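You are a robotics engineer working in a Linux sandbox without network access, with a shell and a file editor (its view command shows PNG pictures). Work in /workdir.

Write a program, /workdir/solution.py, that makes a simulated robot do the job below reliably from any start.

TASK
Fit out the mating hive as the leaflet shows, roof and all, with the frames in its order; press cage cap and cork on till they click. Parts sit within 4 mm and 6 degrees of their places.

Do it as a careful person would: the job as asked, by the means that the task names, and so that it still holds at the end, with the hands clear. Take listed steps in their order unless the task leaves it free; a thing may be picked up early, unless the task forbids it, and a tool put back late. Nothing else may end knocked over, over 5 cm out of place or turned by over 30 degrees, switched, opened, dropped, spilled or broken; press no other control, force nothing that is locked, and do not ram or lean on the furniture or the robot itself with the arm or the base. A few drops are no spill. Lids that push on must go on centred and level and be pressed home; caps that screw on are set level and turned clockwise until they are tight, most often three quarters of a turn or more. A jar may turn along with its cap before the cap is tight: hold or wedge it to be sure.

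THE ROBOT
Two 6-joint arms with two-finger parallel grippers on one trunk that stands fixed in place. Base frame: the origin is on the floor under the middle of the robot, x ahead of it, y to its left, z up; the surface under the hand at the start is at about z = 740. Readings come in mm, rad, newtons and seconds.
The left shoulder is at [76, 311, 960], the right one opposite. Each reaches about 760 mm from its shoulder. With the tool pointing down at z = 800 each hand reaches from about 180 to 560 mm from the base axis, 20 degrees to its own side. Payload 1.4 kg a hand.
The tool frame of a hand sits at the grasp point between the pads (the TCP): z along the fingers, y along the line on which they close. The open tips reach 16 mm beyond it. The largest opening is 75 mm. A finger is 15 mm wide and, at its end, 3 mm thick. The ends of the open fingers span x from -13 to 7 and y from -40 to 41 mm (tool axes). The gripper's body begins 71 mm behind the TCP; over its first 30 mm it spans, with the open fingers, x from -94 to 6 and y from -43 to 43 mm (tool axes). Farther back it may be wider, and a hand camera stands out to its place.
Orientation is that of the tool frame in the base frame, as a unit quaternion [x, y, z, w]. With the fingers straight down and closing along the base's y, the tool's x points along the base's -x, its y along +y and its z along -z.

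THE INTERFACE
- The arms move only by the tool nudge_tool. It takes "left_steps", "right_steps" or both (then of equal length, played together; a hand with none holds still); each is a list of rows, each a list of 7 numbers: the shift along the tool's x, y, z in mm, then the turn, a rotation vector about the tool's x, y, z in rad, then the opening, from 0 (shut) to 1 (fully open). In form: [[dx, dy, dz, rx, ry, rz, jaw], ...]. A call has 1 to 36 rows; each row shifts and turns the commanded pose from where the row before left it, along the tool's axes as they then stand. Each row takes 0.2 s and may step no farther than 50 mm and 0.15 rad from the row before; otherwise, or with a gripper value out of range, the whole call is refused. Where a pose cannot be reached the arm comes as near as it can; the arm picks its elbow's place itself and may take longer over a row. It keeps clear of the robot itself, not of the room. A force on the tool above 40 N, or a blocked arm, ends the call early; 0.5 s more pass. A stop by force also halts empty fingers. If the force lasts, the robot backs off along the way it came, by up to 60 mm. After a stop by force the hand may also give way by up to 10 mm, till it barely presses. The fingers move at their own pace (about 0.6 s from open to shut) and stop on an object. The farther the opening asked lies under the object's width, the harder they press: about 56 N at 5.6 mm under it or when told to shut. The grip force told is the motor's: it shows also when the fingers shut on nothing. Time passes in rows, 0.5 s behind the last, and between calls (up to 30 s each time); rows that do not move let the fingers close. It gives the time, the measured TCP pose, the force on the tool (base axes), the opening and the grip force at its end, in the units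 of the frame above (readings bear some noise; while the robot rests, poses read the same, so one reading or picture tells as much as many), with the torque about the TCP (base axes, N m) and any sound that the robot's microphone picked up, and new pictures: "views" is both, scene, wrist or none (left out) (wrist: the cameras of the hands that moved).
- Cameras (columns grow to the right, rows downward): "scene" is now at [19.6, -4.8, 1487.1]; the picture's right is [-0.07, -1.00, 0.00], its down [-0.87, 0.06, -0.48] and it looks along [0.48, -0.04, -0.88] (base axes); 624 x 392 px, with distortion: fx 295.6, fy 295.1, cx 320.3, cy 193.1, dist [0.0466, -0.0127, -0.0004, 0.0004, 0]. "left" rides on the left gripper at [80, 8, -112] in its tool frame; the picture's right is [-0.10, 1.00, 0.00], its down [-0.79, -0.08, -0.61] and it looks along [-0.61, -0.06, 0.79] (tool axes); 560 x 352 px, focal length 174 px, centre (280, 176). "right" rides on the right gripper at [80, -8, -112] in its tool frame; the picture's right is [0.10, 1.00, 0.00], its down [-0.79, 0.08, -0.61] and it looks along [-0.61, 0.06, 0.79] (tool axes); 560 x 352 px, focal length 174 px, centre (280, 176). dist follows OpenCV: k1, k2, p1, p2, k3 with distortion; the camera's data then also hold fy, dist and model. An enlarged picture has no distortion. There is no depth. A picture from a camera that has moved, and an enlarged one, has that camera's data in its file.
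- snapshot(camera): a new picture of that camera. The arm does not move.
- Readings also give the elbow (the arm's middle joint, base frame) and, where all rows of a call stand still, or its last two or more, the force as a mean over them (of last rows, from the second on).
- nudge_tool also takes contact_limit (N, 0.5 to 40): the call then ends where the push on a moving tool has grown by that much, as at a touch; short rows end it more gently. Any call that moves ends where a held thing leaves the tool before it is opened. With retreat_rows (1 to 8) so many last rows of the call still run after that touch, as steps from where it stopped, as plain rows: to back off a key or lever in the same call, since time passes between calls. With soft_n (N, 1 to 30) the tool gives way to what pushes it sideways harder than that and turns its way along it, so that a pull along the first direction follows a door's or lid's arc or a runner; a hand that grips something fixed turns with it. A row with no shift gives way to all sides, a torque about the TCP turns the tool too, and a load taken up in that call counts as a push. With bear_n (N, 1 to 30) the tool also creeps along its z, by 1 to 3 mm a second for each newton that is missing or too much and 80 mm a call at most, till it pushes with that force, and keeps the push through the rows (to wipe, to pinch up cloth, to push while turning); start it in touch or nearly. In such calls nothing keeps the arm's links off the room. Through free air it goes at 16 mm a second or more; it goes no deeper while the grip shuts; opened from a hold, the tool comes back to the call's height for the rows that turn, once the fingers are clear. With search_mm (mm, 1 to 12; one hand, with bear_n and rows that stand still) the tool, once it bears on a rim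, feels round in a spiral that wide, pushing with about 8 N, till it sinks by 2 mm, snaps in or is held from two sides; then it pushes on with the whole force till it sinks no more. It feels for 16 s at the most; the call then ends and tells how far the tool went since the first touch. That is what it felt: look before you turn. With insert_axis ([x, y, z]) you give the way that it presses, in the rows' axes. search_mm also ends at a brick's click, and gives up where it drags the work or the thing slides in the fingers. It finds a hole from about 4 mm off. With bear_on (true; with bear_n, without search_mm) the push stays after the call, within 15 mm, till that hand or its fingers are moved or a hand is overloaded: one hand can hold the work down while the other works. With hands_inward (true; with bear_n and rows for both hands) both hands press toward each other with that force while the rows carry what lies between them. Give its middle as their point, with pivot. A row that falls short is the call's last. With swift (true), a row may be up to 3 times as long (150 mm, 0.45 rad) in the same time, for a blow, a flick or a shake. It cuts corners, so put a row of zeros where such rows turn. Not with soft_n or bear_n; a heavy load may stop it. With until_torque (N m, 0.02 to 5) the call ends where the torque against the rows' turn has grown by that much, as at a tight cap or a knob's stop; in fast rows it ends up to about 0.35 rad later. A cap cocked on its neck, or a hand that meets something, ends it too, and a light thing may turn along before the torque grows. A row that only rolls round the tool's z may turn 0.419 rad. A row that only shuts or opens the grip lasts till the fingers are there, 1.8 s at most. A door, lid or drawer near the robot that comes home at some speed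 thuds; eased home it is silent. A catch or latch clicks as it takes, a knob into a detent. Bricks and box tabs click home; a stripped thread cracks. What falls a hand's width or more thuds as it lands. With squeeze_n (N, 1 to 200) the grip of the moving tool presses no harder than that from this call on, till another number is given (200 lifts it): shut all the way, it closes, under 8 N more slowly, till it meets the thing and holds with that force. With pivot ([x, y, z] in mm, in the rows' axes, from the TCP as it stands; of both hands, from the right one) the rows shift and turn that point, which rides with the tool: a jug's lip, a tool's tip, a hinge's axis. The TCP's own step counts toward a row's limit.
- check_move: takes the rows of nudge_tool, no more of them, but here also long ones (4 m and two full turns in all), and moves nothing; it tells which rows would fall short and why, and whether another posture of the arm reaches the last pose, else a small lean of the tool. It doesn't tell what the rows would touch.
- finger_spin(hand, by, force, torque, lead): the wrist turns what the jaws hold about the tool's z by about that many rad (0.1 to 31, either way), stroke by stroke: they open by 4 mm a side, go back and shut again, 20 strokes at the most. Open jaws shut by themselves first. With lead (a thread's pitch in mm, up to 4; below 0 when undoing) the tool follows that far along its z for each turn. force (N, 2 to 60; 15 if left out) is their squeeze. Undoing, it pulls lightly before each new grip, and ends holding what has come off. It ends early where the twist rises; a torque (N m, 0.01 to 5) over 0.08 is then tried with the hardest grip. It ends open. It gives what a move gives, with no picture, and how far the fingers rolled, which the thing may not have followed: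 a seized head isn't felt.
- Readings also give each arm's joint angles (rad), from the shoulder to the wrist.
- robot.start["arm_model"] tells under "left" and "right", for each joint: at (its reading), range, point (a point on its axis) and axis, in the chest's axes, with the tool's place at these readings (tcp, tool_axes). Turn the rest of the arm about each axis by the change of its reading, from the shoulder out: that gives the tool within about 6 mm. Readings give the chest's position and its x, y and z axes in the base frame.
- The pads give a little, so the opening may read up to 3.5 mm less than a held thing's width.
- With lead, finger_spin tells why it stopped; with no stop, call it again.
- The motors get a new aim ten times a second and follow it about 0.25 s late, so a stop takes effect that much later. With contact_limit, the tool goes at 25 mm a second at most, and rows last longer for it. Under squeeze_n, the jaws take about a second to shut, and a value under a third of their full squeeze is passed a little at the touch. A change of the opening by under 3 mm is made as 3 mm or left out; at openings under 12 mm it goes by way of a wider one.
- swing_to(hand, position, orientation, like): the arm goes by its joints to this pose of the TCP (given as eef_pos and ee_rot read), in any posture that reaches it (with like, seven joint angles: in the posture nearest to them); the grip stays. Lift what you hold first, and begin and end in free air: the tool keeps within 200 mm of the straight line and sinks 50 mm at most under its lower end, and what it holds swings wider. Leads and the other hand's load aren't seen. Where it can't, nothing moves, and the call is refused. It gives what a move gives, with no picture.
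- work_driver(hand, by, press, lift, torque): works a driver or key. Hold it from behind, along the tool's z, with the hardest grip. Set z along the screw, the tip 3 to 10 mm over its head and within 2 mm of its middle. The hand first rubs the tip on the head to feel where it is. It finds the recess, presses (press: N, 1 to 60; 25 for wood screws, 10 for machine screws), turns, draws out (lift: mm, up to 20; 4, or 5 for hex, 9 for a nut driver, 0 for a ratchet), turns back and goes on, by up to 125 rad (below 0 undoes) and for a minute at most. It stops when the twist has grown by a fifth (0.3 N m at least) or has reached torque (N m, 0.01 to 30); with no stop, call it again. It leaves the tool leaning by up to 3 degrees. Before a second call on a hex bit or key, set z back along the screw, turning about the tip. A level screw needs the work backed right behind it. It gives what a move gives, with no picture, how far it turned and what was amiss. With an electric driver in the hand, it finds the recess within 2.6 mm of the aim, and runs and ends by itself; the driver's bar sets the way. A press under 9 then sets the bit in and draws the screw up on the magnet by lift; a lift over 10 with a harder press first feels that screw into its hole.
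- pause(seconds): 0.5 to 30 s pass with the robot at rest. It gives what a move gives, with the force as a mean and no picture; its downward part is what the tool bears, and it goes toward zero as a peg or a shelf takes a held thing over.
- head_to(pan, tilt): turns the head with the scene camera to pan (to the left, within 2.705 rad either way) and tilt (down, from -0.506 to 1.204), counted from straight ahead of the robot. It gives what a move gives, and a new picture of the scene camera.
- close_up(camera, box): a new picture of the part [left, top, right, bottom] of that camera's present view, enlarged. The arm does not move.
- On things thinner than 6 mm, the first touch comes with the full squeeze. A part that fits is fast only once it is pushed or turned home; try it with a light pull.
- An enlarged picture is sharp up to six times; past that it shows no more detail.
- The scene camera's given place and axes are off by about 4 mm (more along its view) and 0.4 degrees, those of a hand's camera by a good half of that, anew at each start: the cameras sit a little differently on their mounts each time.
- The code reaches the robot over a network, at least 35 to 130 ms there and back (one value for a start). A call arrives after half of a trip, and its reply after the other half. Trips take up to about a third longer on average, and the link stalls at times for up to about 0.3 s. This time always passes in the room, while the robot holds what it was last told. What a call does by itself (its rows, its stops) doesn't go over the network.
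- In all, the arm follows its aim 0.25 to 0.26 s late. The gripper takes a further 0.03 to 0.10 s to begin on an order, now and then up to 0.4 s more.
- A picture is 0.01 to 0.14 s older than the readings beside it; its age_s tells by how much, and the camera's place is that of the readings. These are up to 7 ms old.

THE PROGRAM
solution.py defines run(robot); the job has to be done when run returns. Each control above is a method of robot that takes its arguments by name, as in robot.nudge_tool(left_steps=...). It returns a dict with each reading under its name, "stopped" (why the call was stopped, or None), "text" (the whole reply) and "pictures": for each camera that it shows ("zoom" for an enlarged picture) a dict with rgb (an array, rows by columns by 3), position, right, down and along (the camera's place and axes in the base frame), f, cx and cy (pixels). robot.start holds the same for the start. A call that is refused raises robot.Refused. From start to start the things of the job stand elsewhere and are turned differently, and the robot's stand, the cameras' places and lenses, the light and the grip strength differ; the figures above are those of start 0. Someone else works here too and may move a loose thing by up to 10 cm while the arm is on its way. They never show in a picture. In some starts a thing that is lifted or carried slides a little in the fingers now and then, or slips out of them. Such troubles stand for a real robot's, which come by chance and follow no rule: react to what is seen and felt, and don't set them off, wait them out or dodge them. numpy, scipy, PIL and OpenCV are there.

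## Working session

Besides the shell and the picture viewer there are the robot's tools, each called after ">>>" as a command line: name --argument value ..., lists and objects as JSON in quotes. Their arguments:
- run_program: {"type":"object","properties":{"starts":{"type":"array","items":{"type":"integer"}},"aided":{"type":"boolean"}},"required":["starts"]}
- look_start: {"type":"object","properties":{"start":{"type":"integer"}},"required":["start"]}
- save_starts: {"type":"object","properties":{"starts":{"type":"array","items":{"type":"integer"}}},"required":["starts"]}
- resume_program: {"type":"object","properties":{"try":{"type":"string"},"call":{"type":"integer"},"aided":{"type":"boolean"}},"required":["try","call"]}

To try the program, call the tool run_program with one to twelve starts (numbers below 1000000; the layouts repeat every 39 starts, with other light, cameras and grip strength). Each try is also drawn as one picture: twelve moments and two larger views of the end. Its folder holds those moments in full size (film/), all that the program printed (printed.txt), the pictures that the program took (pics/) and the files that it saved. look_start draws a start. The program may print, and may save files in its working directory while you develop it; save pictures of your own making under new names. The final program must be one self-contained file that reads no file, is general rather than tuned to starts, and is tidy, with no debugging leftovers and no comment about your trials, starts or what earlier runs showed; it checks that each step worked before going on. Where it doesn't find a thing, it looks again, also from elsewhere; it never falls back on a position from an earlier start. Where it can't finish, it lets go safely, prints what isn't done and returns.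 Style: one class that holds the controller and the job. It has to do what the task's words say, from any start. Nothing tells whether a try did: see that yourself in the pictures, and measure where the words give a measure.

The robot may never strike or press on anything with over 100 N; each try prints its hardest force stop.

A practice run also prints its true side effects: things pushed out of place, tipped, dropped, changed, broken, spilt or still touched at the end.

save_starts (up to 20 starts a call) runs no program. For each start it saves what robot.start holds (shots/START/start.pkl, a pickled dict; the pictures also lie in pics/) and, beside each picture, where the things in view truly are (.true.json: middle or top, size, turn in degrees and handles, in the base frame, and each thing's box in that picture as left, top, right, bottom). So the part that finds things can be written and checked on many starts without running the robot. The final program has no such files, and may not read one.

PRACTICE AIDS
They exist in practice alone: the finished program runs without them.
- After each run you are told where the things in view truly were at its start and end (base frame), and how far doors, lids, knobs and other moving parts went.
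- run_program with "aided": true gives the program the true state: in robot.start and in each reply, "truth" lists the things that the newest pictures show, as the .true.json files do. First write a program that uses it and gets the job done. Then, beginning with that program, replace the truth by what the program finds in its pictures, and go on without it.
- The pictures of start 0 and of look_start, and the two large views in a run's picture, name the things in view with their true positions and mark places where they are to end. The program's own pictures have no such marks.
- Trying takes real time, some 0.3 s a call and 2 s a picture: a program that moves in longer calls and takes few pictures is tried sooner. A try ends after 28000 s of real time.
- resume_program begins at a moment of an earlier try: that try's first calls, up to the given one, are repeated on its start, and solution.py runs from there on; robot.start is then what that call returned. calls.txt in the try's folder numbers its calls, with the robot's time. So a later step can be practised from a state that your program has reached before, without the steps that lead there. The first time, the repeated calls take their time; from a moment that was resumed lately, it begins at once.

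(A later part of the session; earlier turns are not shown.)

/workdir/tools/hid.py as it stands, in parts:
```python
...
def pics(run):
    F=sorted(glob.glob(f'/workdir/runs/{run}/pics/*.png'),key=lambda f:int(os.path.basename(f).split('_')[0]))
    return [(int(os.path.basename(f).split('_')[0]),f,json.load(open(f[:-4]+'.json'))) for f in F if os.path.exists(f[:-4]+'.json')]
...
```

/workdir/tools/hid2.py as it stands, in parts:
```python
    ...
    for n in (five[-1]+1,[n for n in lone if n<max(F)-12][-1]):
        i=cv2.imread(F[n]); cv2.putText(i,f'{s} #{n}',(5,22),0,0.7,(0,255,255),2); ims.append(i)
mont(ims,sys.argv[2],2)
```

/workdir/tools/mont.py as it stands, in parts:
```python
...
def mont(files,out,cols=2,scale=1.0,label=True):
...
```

View /workdir/view/h47a.png

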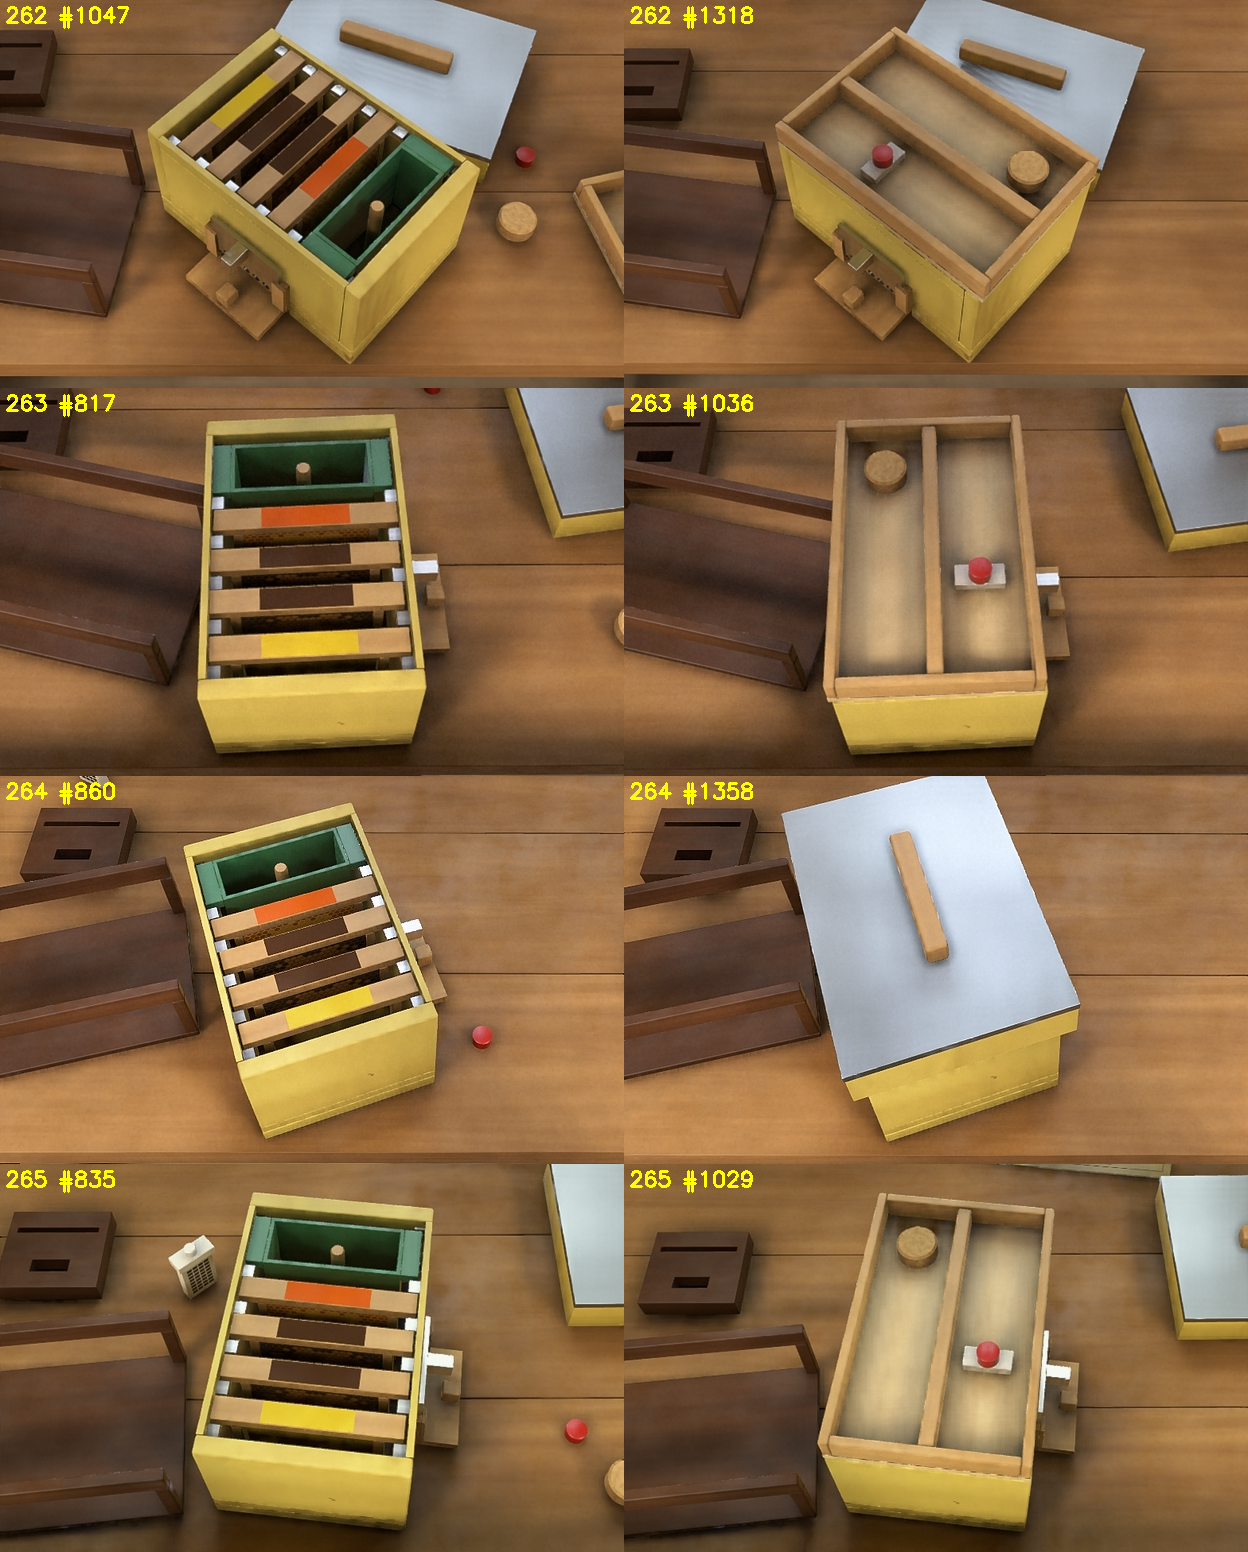

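View /workdir/view/h47b.png

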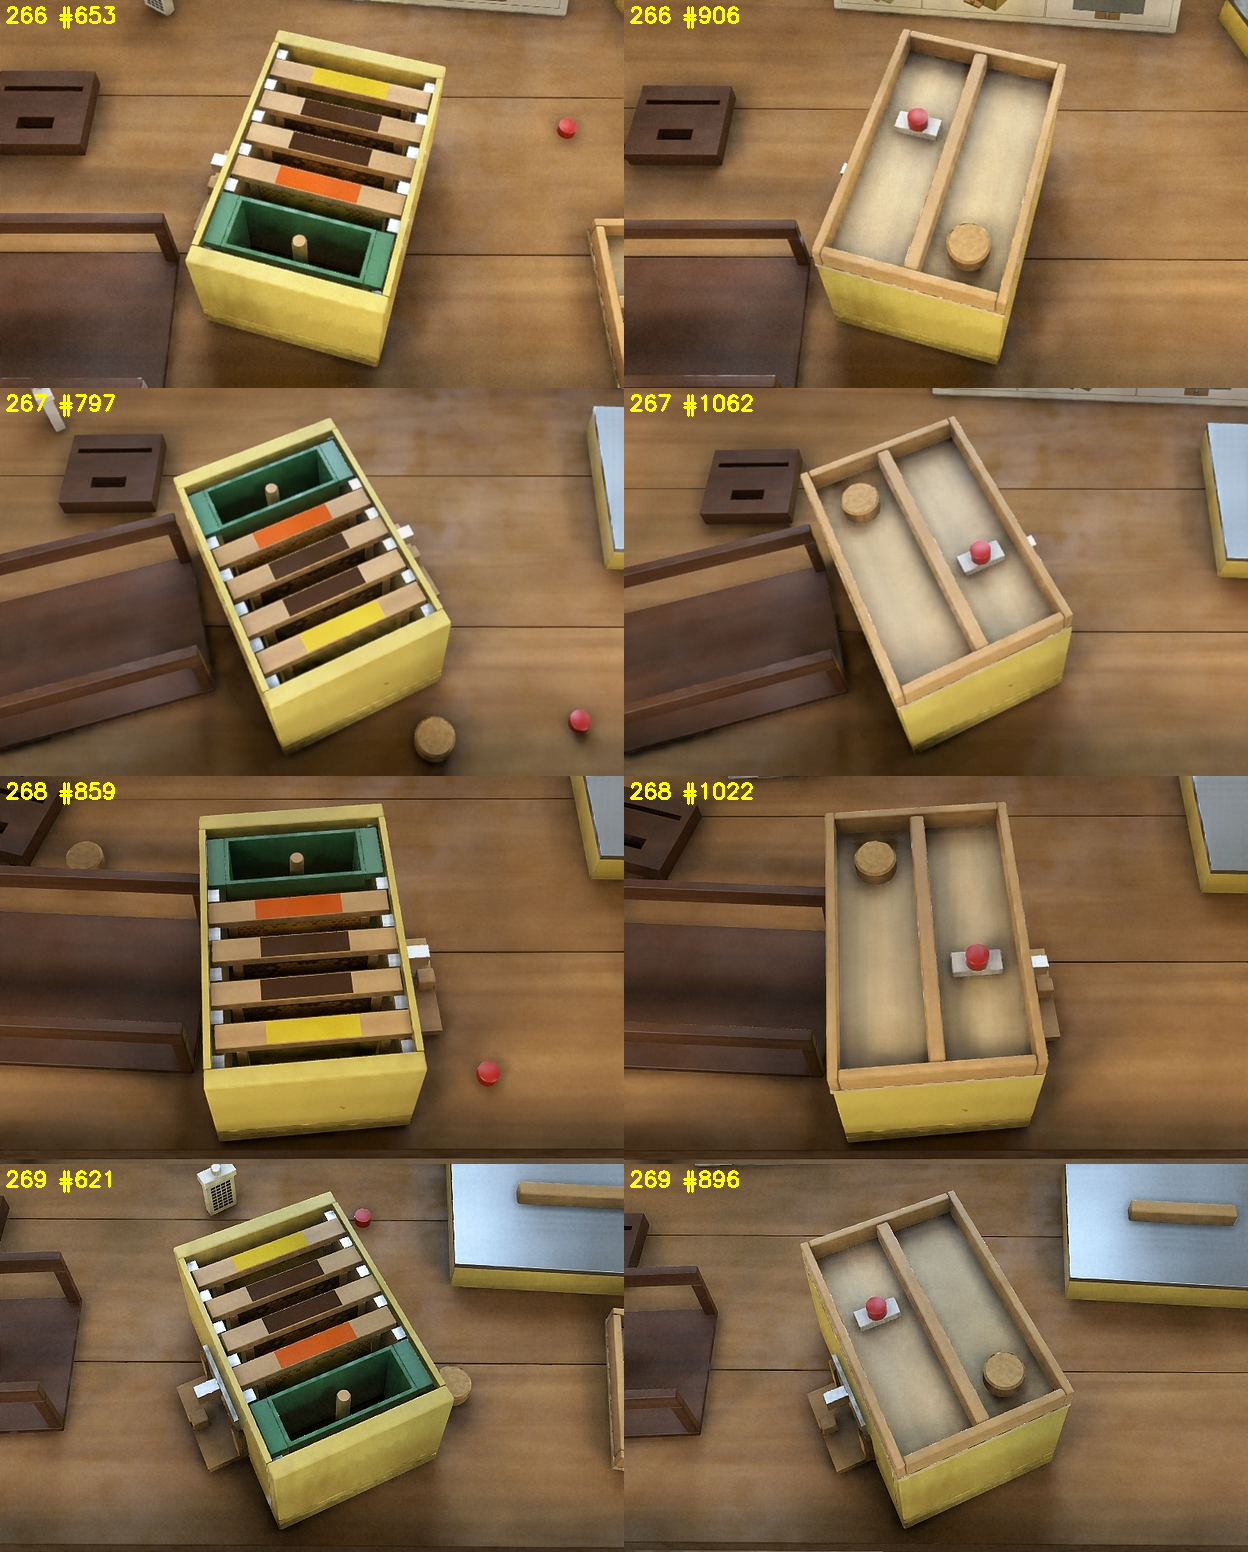

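View /workdir/view/h47c.png

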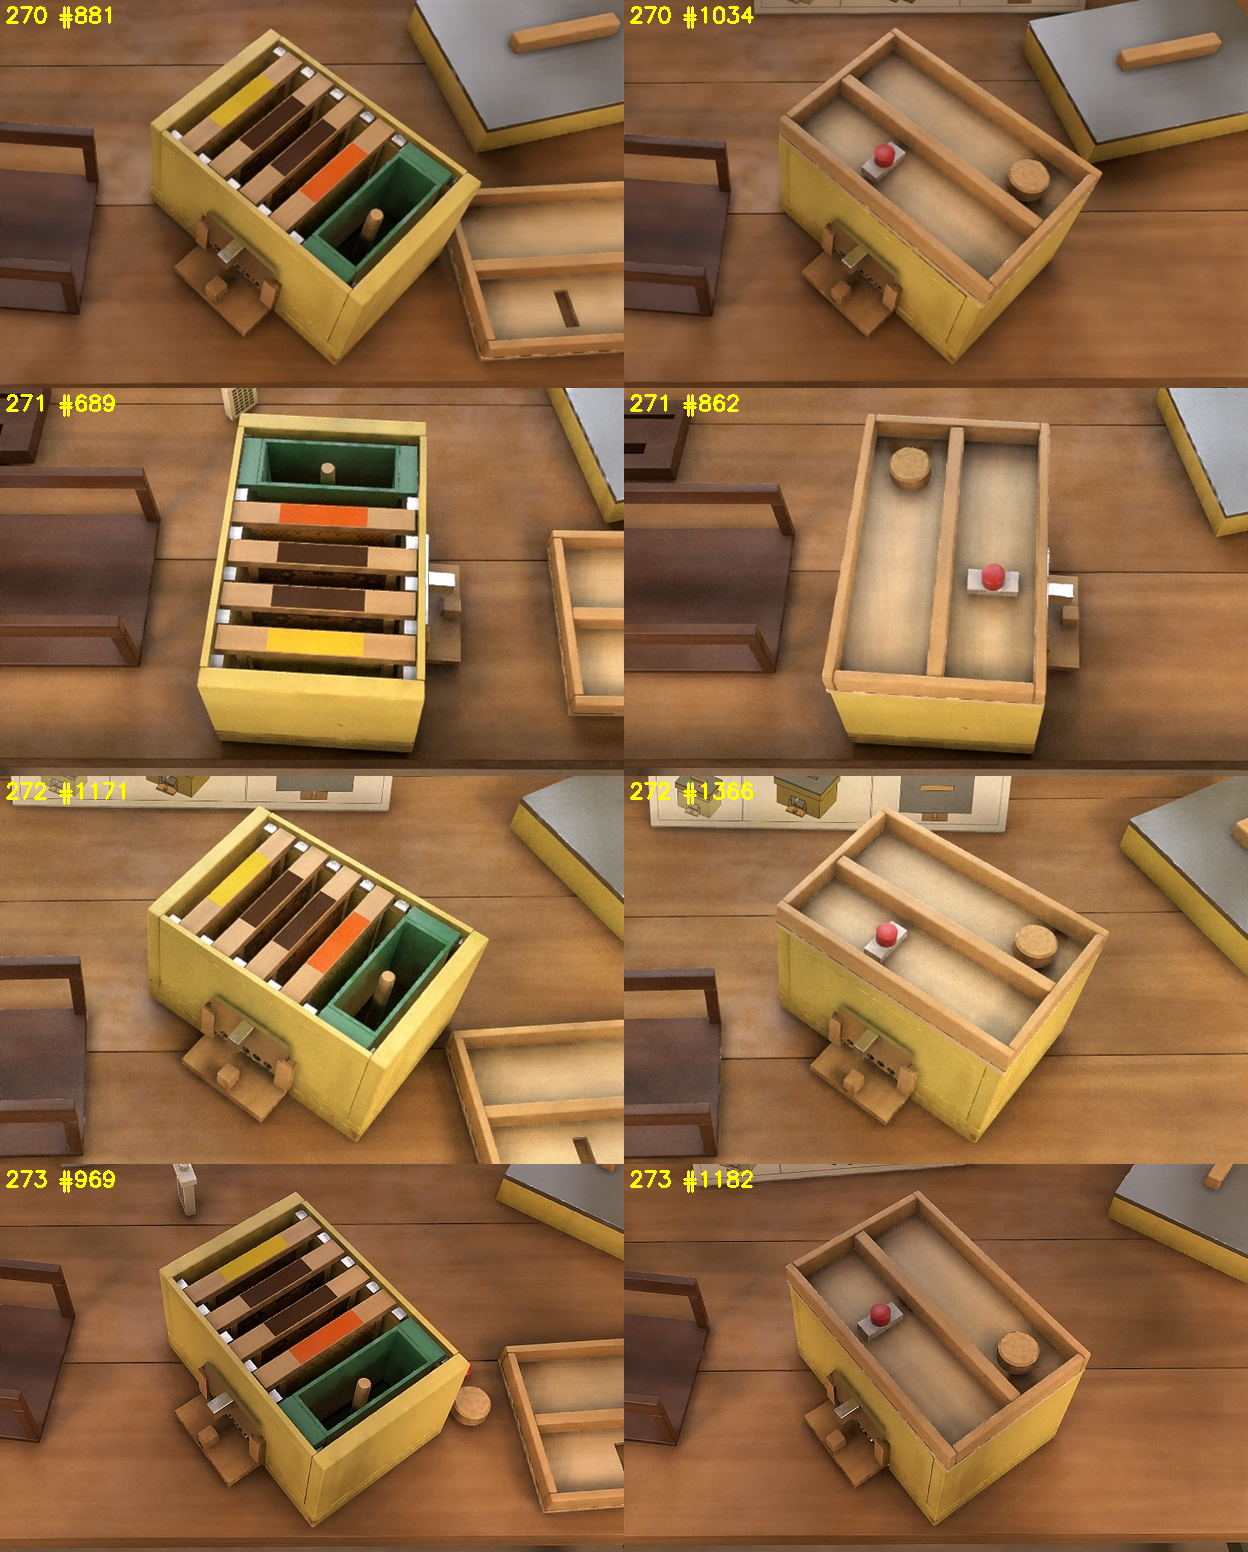

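```bash
cd /workdir/tools && cat hid.py | head -20; cat near.py; cat mont.py; for s in 262 264 268 269 272 273; do echo == $s; awk 'NF>4' ../runs/047_start$s/calls.txt | head -5; grep -n head_to ../runs/047_start$s/calls.txt | cut -d: -f2 | tr '\n' ';'; echo; done
export OMP_NUM_THREADS=1; python3 - <<'E'
from hid import *
for s in (262,264,268,269,272,273):
    P=pics(f'047_start{s}'); print(s,'full head views:',[n for n,f,j in P if 'scene' in f])
E
```

```text
"hid.py run start... : head pictures of the filled box and of the crown board before the roof"
import sys,glob,os,json,cv2,numpy as np
from mont import mont
def pics(run):
    F=sorted(glob.glob(f'/workdir/runs/{run}/pics/*.png'),key=lambda f:int(os.path.basename(f).split('_')[0]))
    return [(int(os.path.basename(f).split('_')[0]),f,json.load(open(f[:-4]+'.json'))) for f in F if os.path.exists(f[:-4]+'.json')]
if __name__=='__main__':
    for s in sys.argv[2:]:
        P=pics(f'{sys.argv[1]}_start{s}'); head=[n for n,f,j in P if j['position'][2]>1400 and 'zoom' in f]
        groups=[]
        for n in head:
            if groups and n==groups[-1][-1]+1: groups[-1].append(n)
            else: groups.append([n])
        print(s,[(g[0],len(g)) for g in groups if len(g)>1],[g[0] for g in groups[-22:]])
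"near.py run first_pic last_pic : list pictures with call numbers"
from hid import *
run=sys.argv[1]; C=[l.split() for l in open(f'/workdir/runs/{run}/calls.txt')]
P=[p for p in pics(run) if p[0]>0]; N=[c for c in C if c[3] in('snapshot','close_up','head_to')]
for (n,f,j),c in zip(P,N):
    if int(sys.argv[2])<=n<=int(sys.argv[3]): print(c[0],c[1],os.path.basename(f)[:-4],'H' if j['position'][2]>1400 else np.round(j['position']).astype(int),end=' | ')
print()
import sys,cv2,numpy as np
def mont(files,out,cols=2,scale=1.0,label=True):
    ims=[cv2.imread(f) if isinstance(f,str) else f for f in files]
    if scale!=1: ims=[cv2.resize(i,None,fx=scale,fy=scale,interpolation=cv2.INTER_CUBIC if scale>1 else cv2.INTER_AREA) for i in ims]
    h=max(i.shape[0] for i in ims);w=max(i.shape[1] for i in ims)
    rows=(len(ims)+cols-1)//cols
    M=np.zeros((rows*h,cols*w,3),np.uint8)
    for k,i in enumerate(ims):
        y,x=(k//cols)*h,(k%cols)*w
        M[y:y+i.shape[0],x:x+i.shape[1]]=i
        if label and isinstance(files[k],str):
            p=files[k].split('/')
            cv2.putText(M,(p[1].split('_')[-1] if len(p)>2 else '')+' '+p[-1][:-4],(x+3,y+12),0,0.42,(0,255,255),1)
    cv2.imwrite(out,M)
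if __name__=='__main__':
    mont(sys.argv[4:],sys.argv[1],int(sys.argv[2]),float(sys.argv[3]))
== 262
3 5.5 s head_to;
== 264
3 9.8 s head_to;
== 268
3 9.3 s head_to;
== 269
3 7.9 s head_to;
== 272
3 7.8 s head_to;
== 273
3 10.1 s head_to;
262 full head views: [0, 3, 806, 1178, 1209]
264 full head views: [0, 4, 1234]
268 full head views: [0, 4, 147, 258, 558]
269 full head views: [0, 4, 647, 754]
272 full head views: [0, 4, 536]
273 full head views: [0, 4, 200]
```

```bash
cd /workdir/tools && export OMP_NUM_THREADS=1 && cat > trb.py <<'E'
from hid import *
def sheet(out,rows,cols=4,scale=0.62):
    ims=[]
    for s,ns in rows:
        F={n:f for n,f,j in pics(f'047_start{s}')}
        for n in ns:
            i=cv2.resize(cv2.imread(F[n]),(624,392)); cv2.putText(i,f'{s} #{n}',(5,26),0,0.9,(0,255,255),2); ims.append(i)
    mont(ims,out,cols,scale)
def before(s,n,k=3): 
    N=[m for m,f,j in pics(f'047_start{s}') if m<=n]; return (s,N[-k-1:])
if __name__=='__main__':
    sheet('/workdir/view/t47a.png',[before(268,147),before(268,258),before(268,558),before(269,647),before(269,754)])
    sheet('/workdir/view/t47b.png',[before(262,806),before(262,1178),before(262,1209),before(272,536),before(273,200)])
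    sheet('/workdir/view/t47c.png',[(264,[1038,1234,1276,1352])],2,1)
E
python3 trb.py
```

```text
(no output)
```

View /workdir/view/t47c.png

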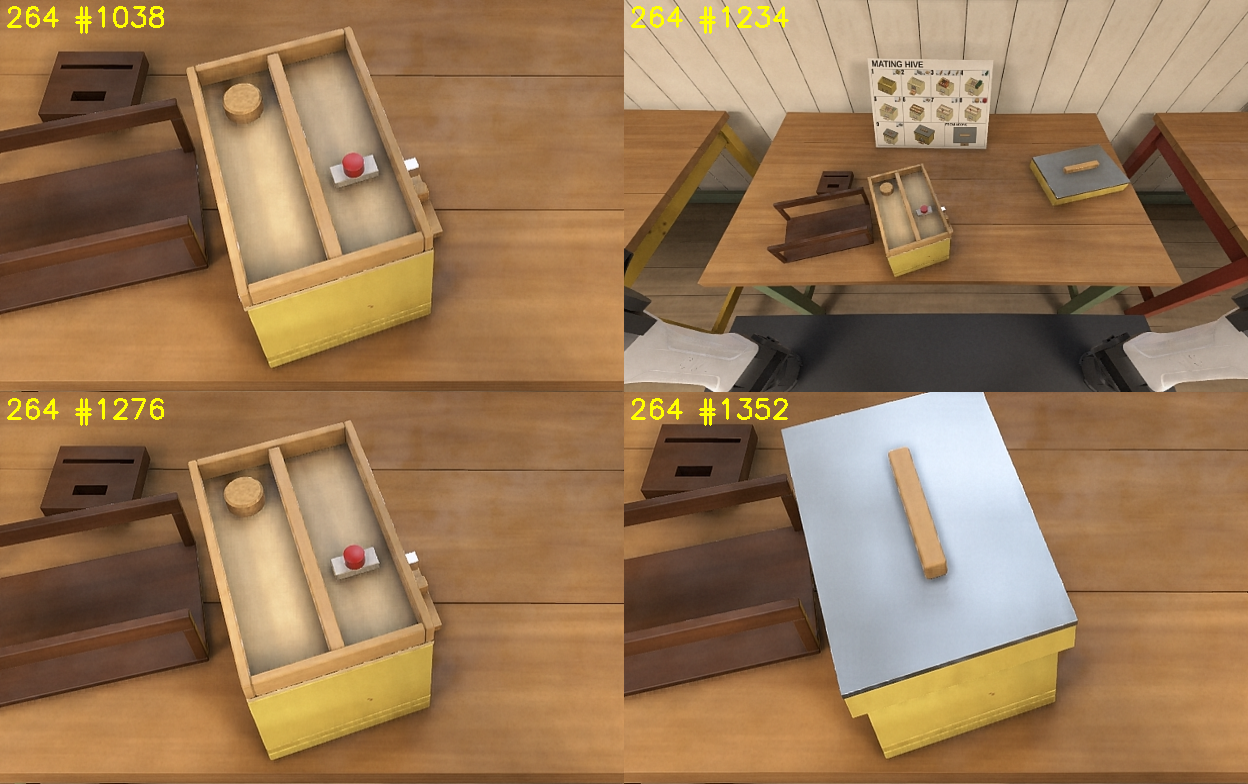

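View /workdir/view/t47a.png

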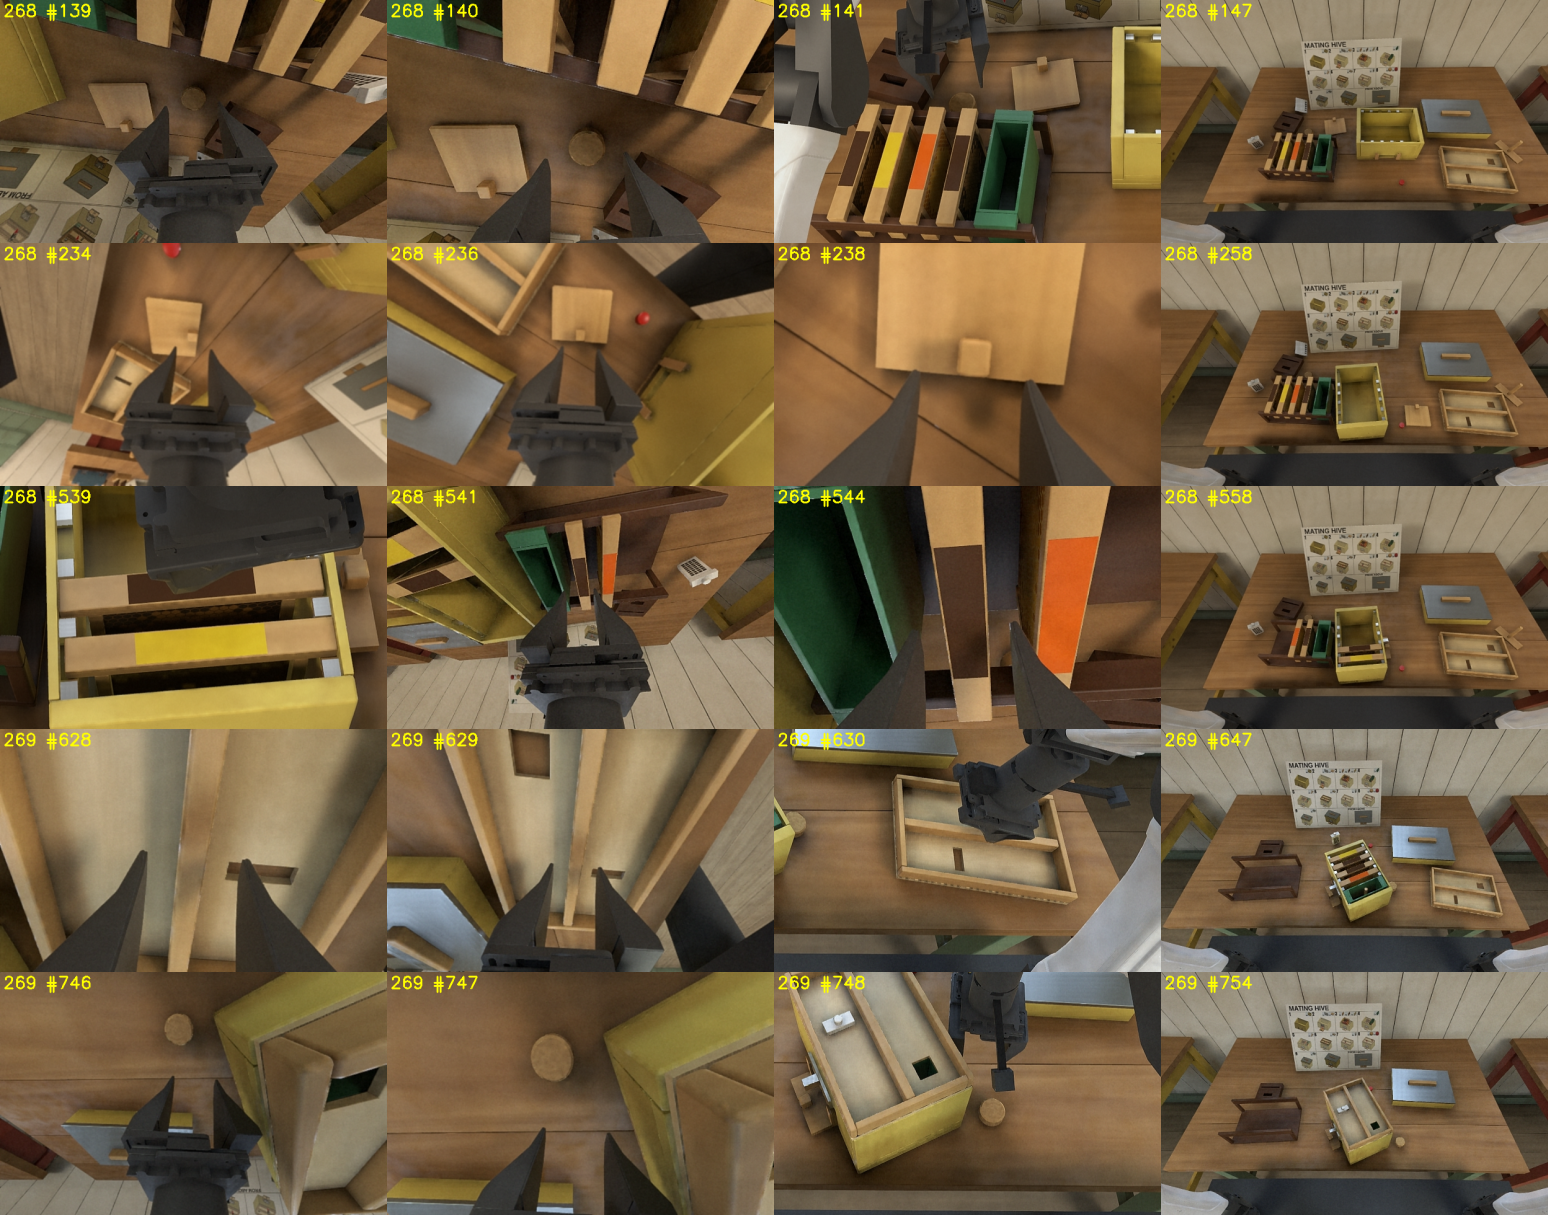

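View /workdir/view/t47b.png

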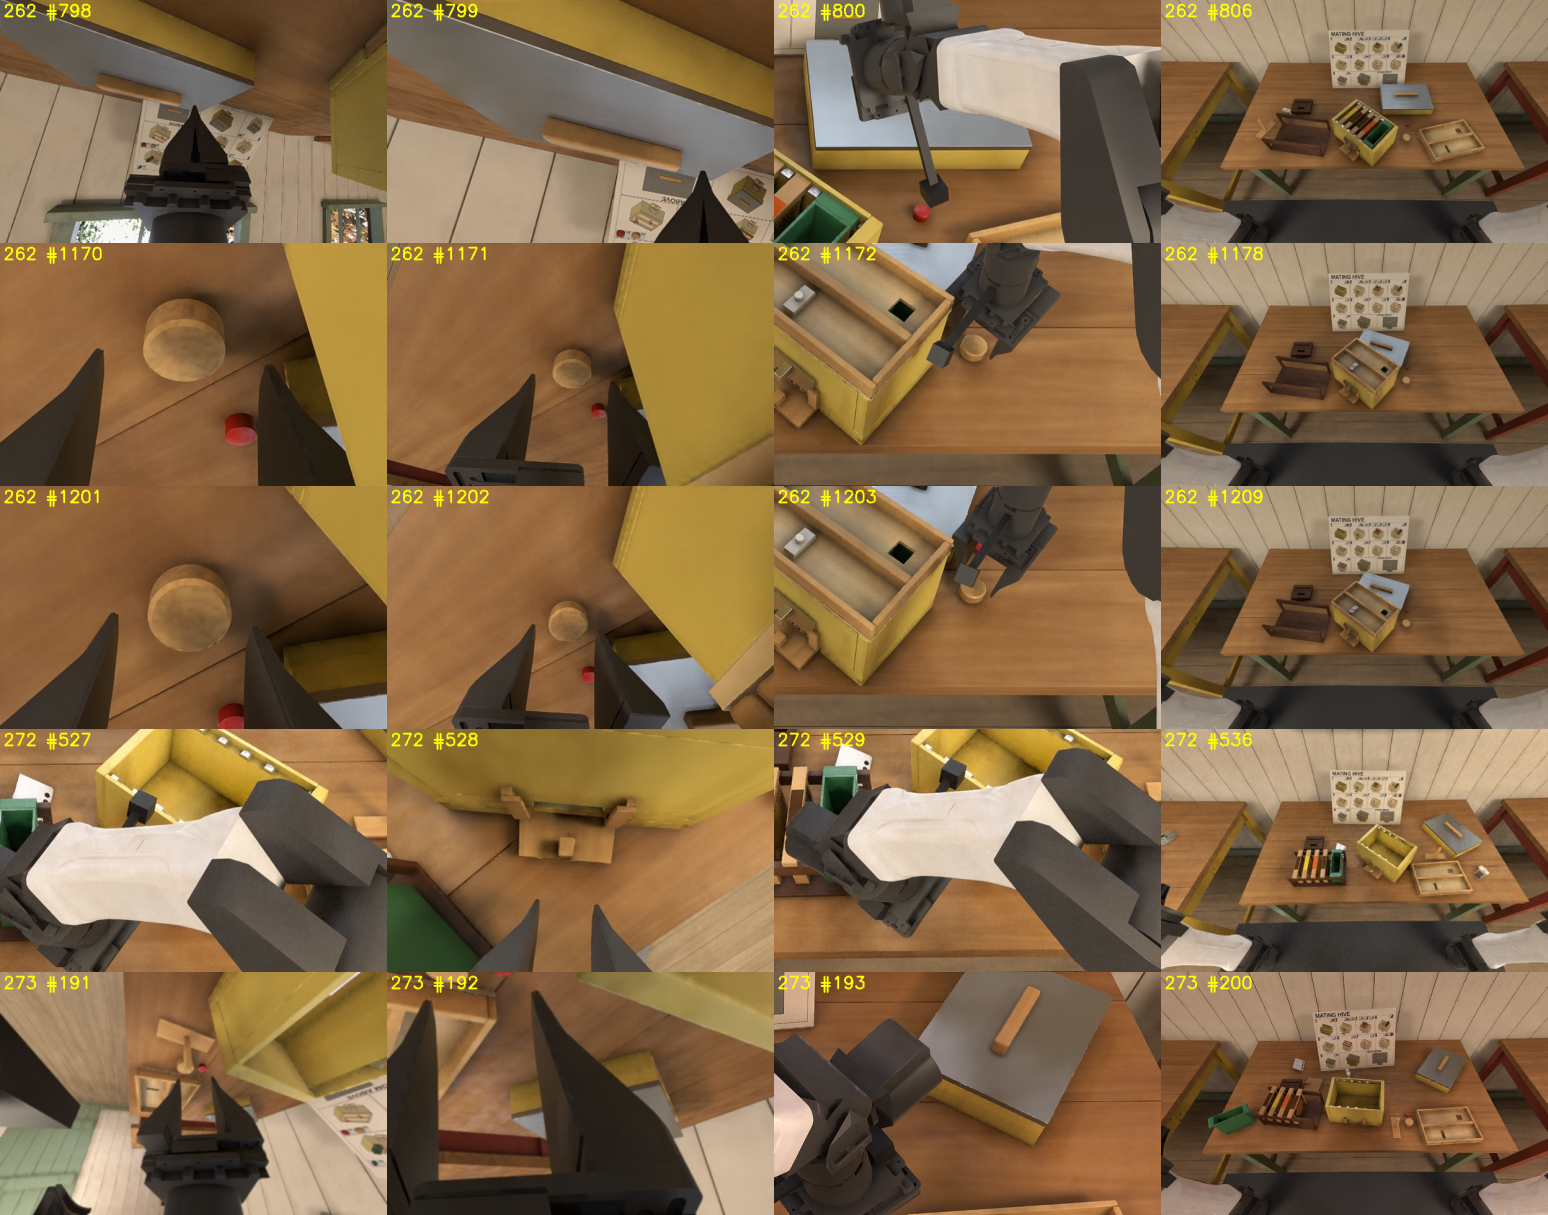

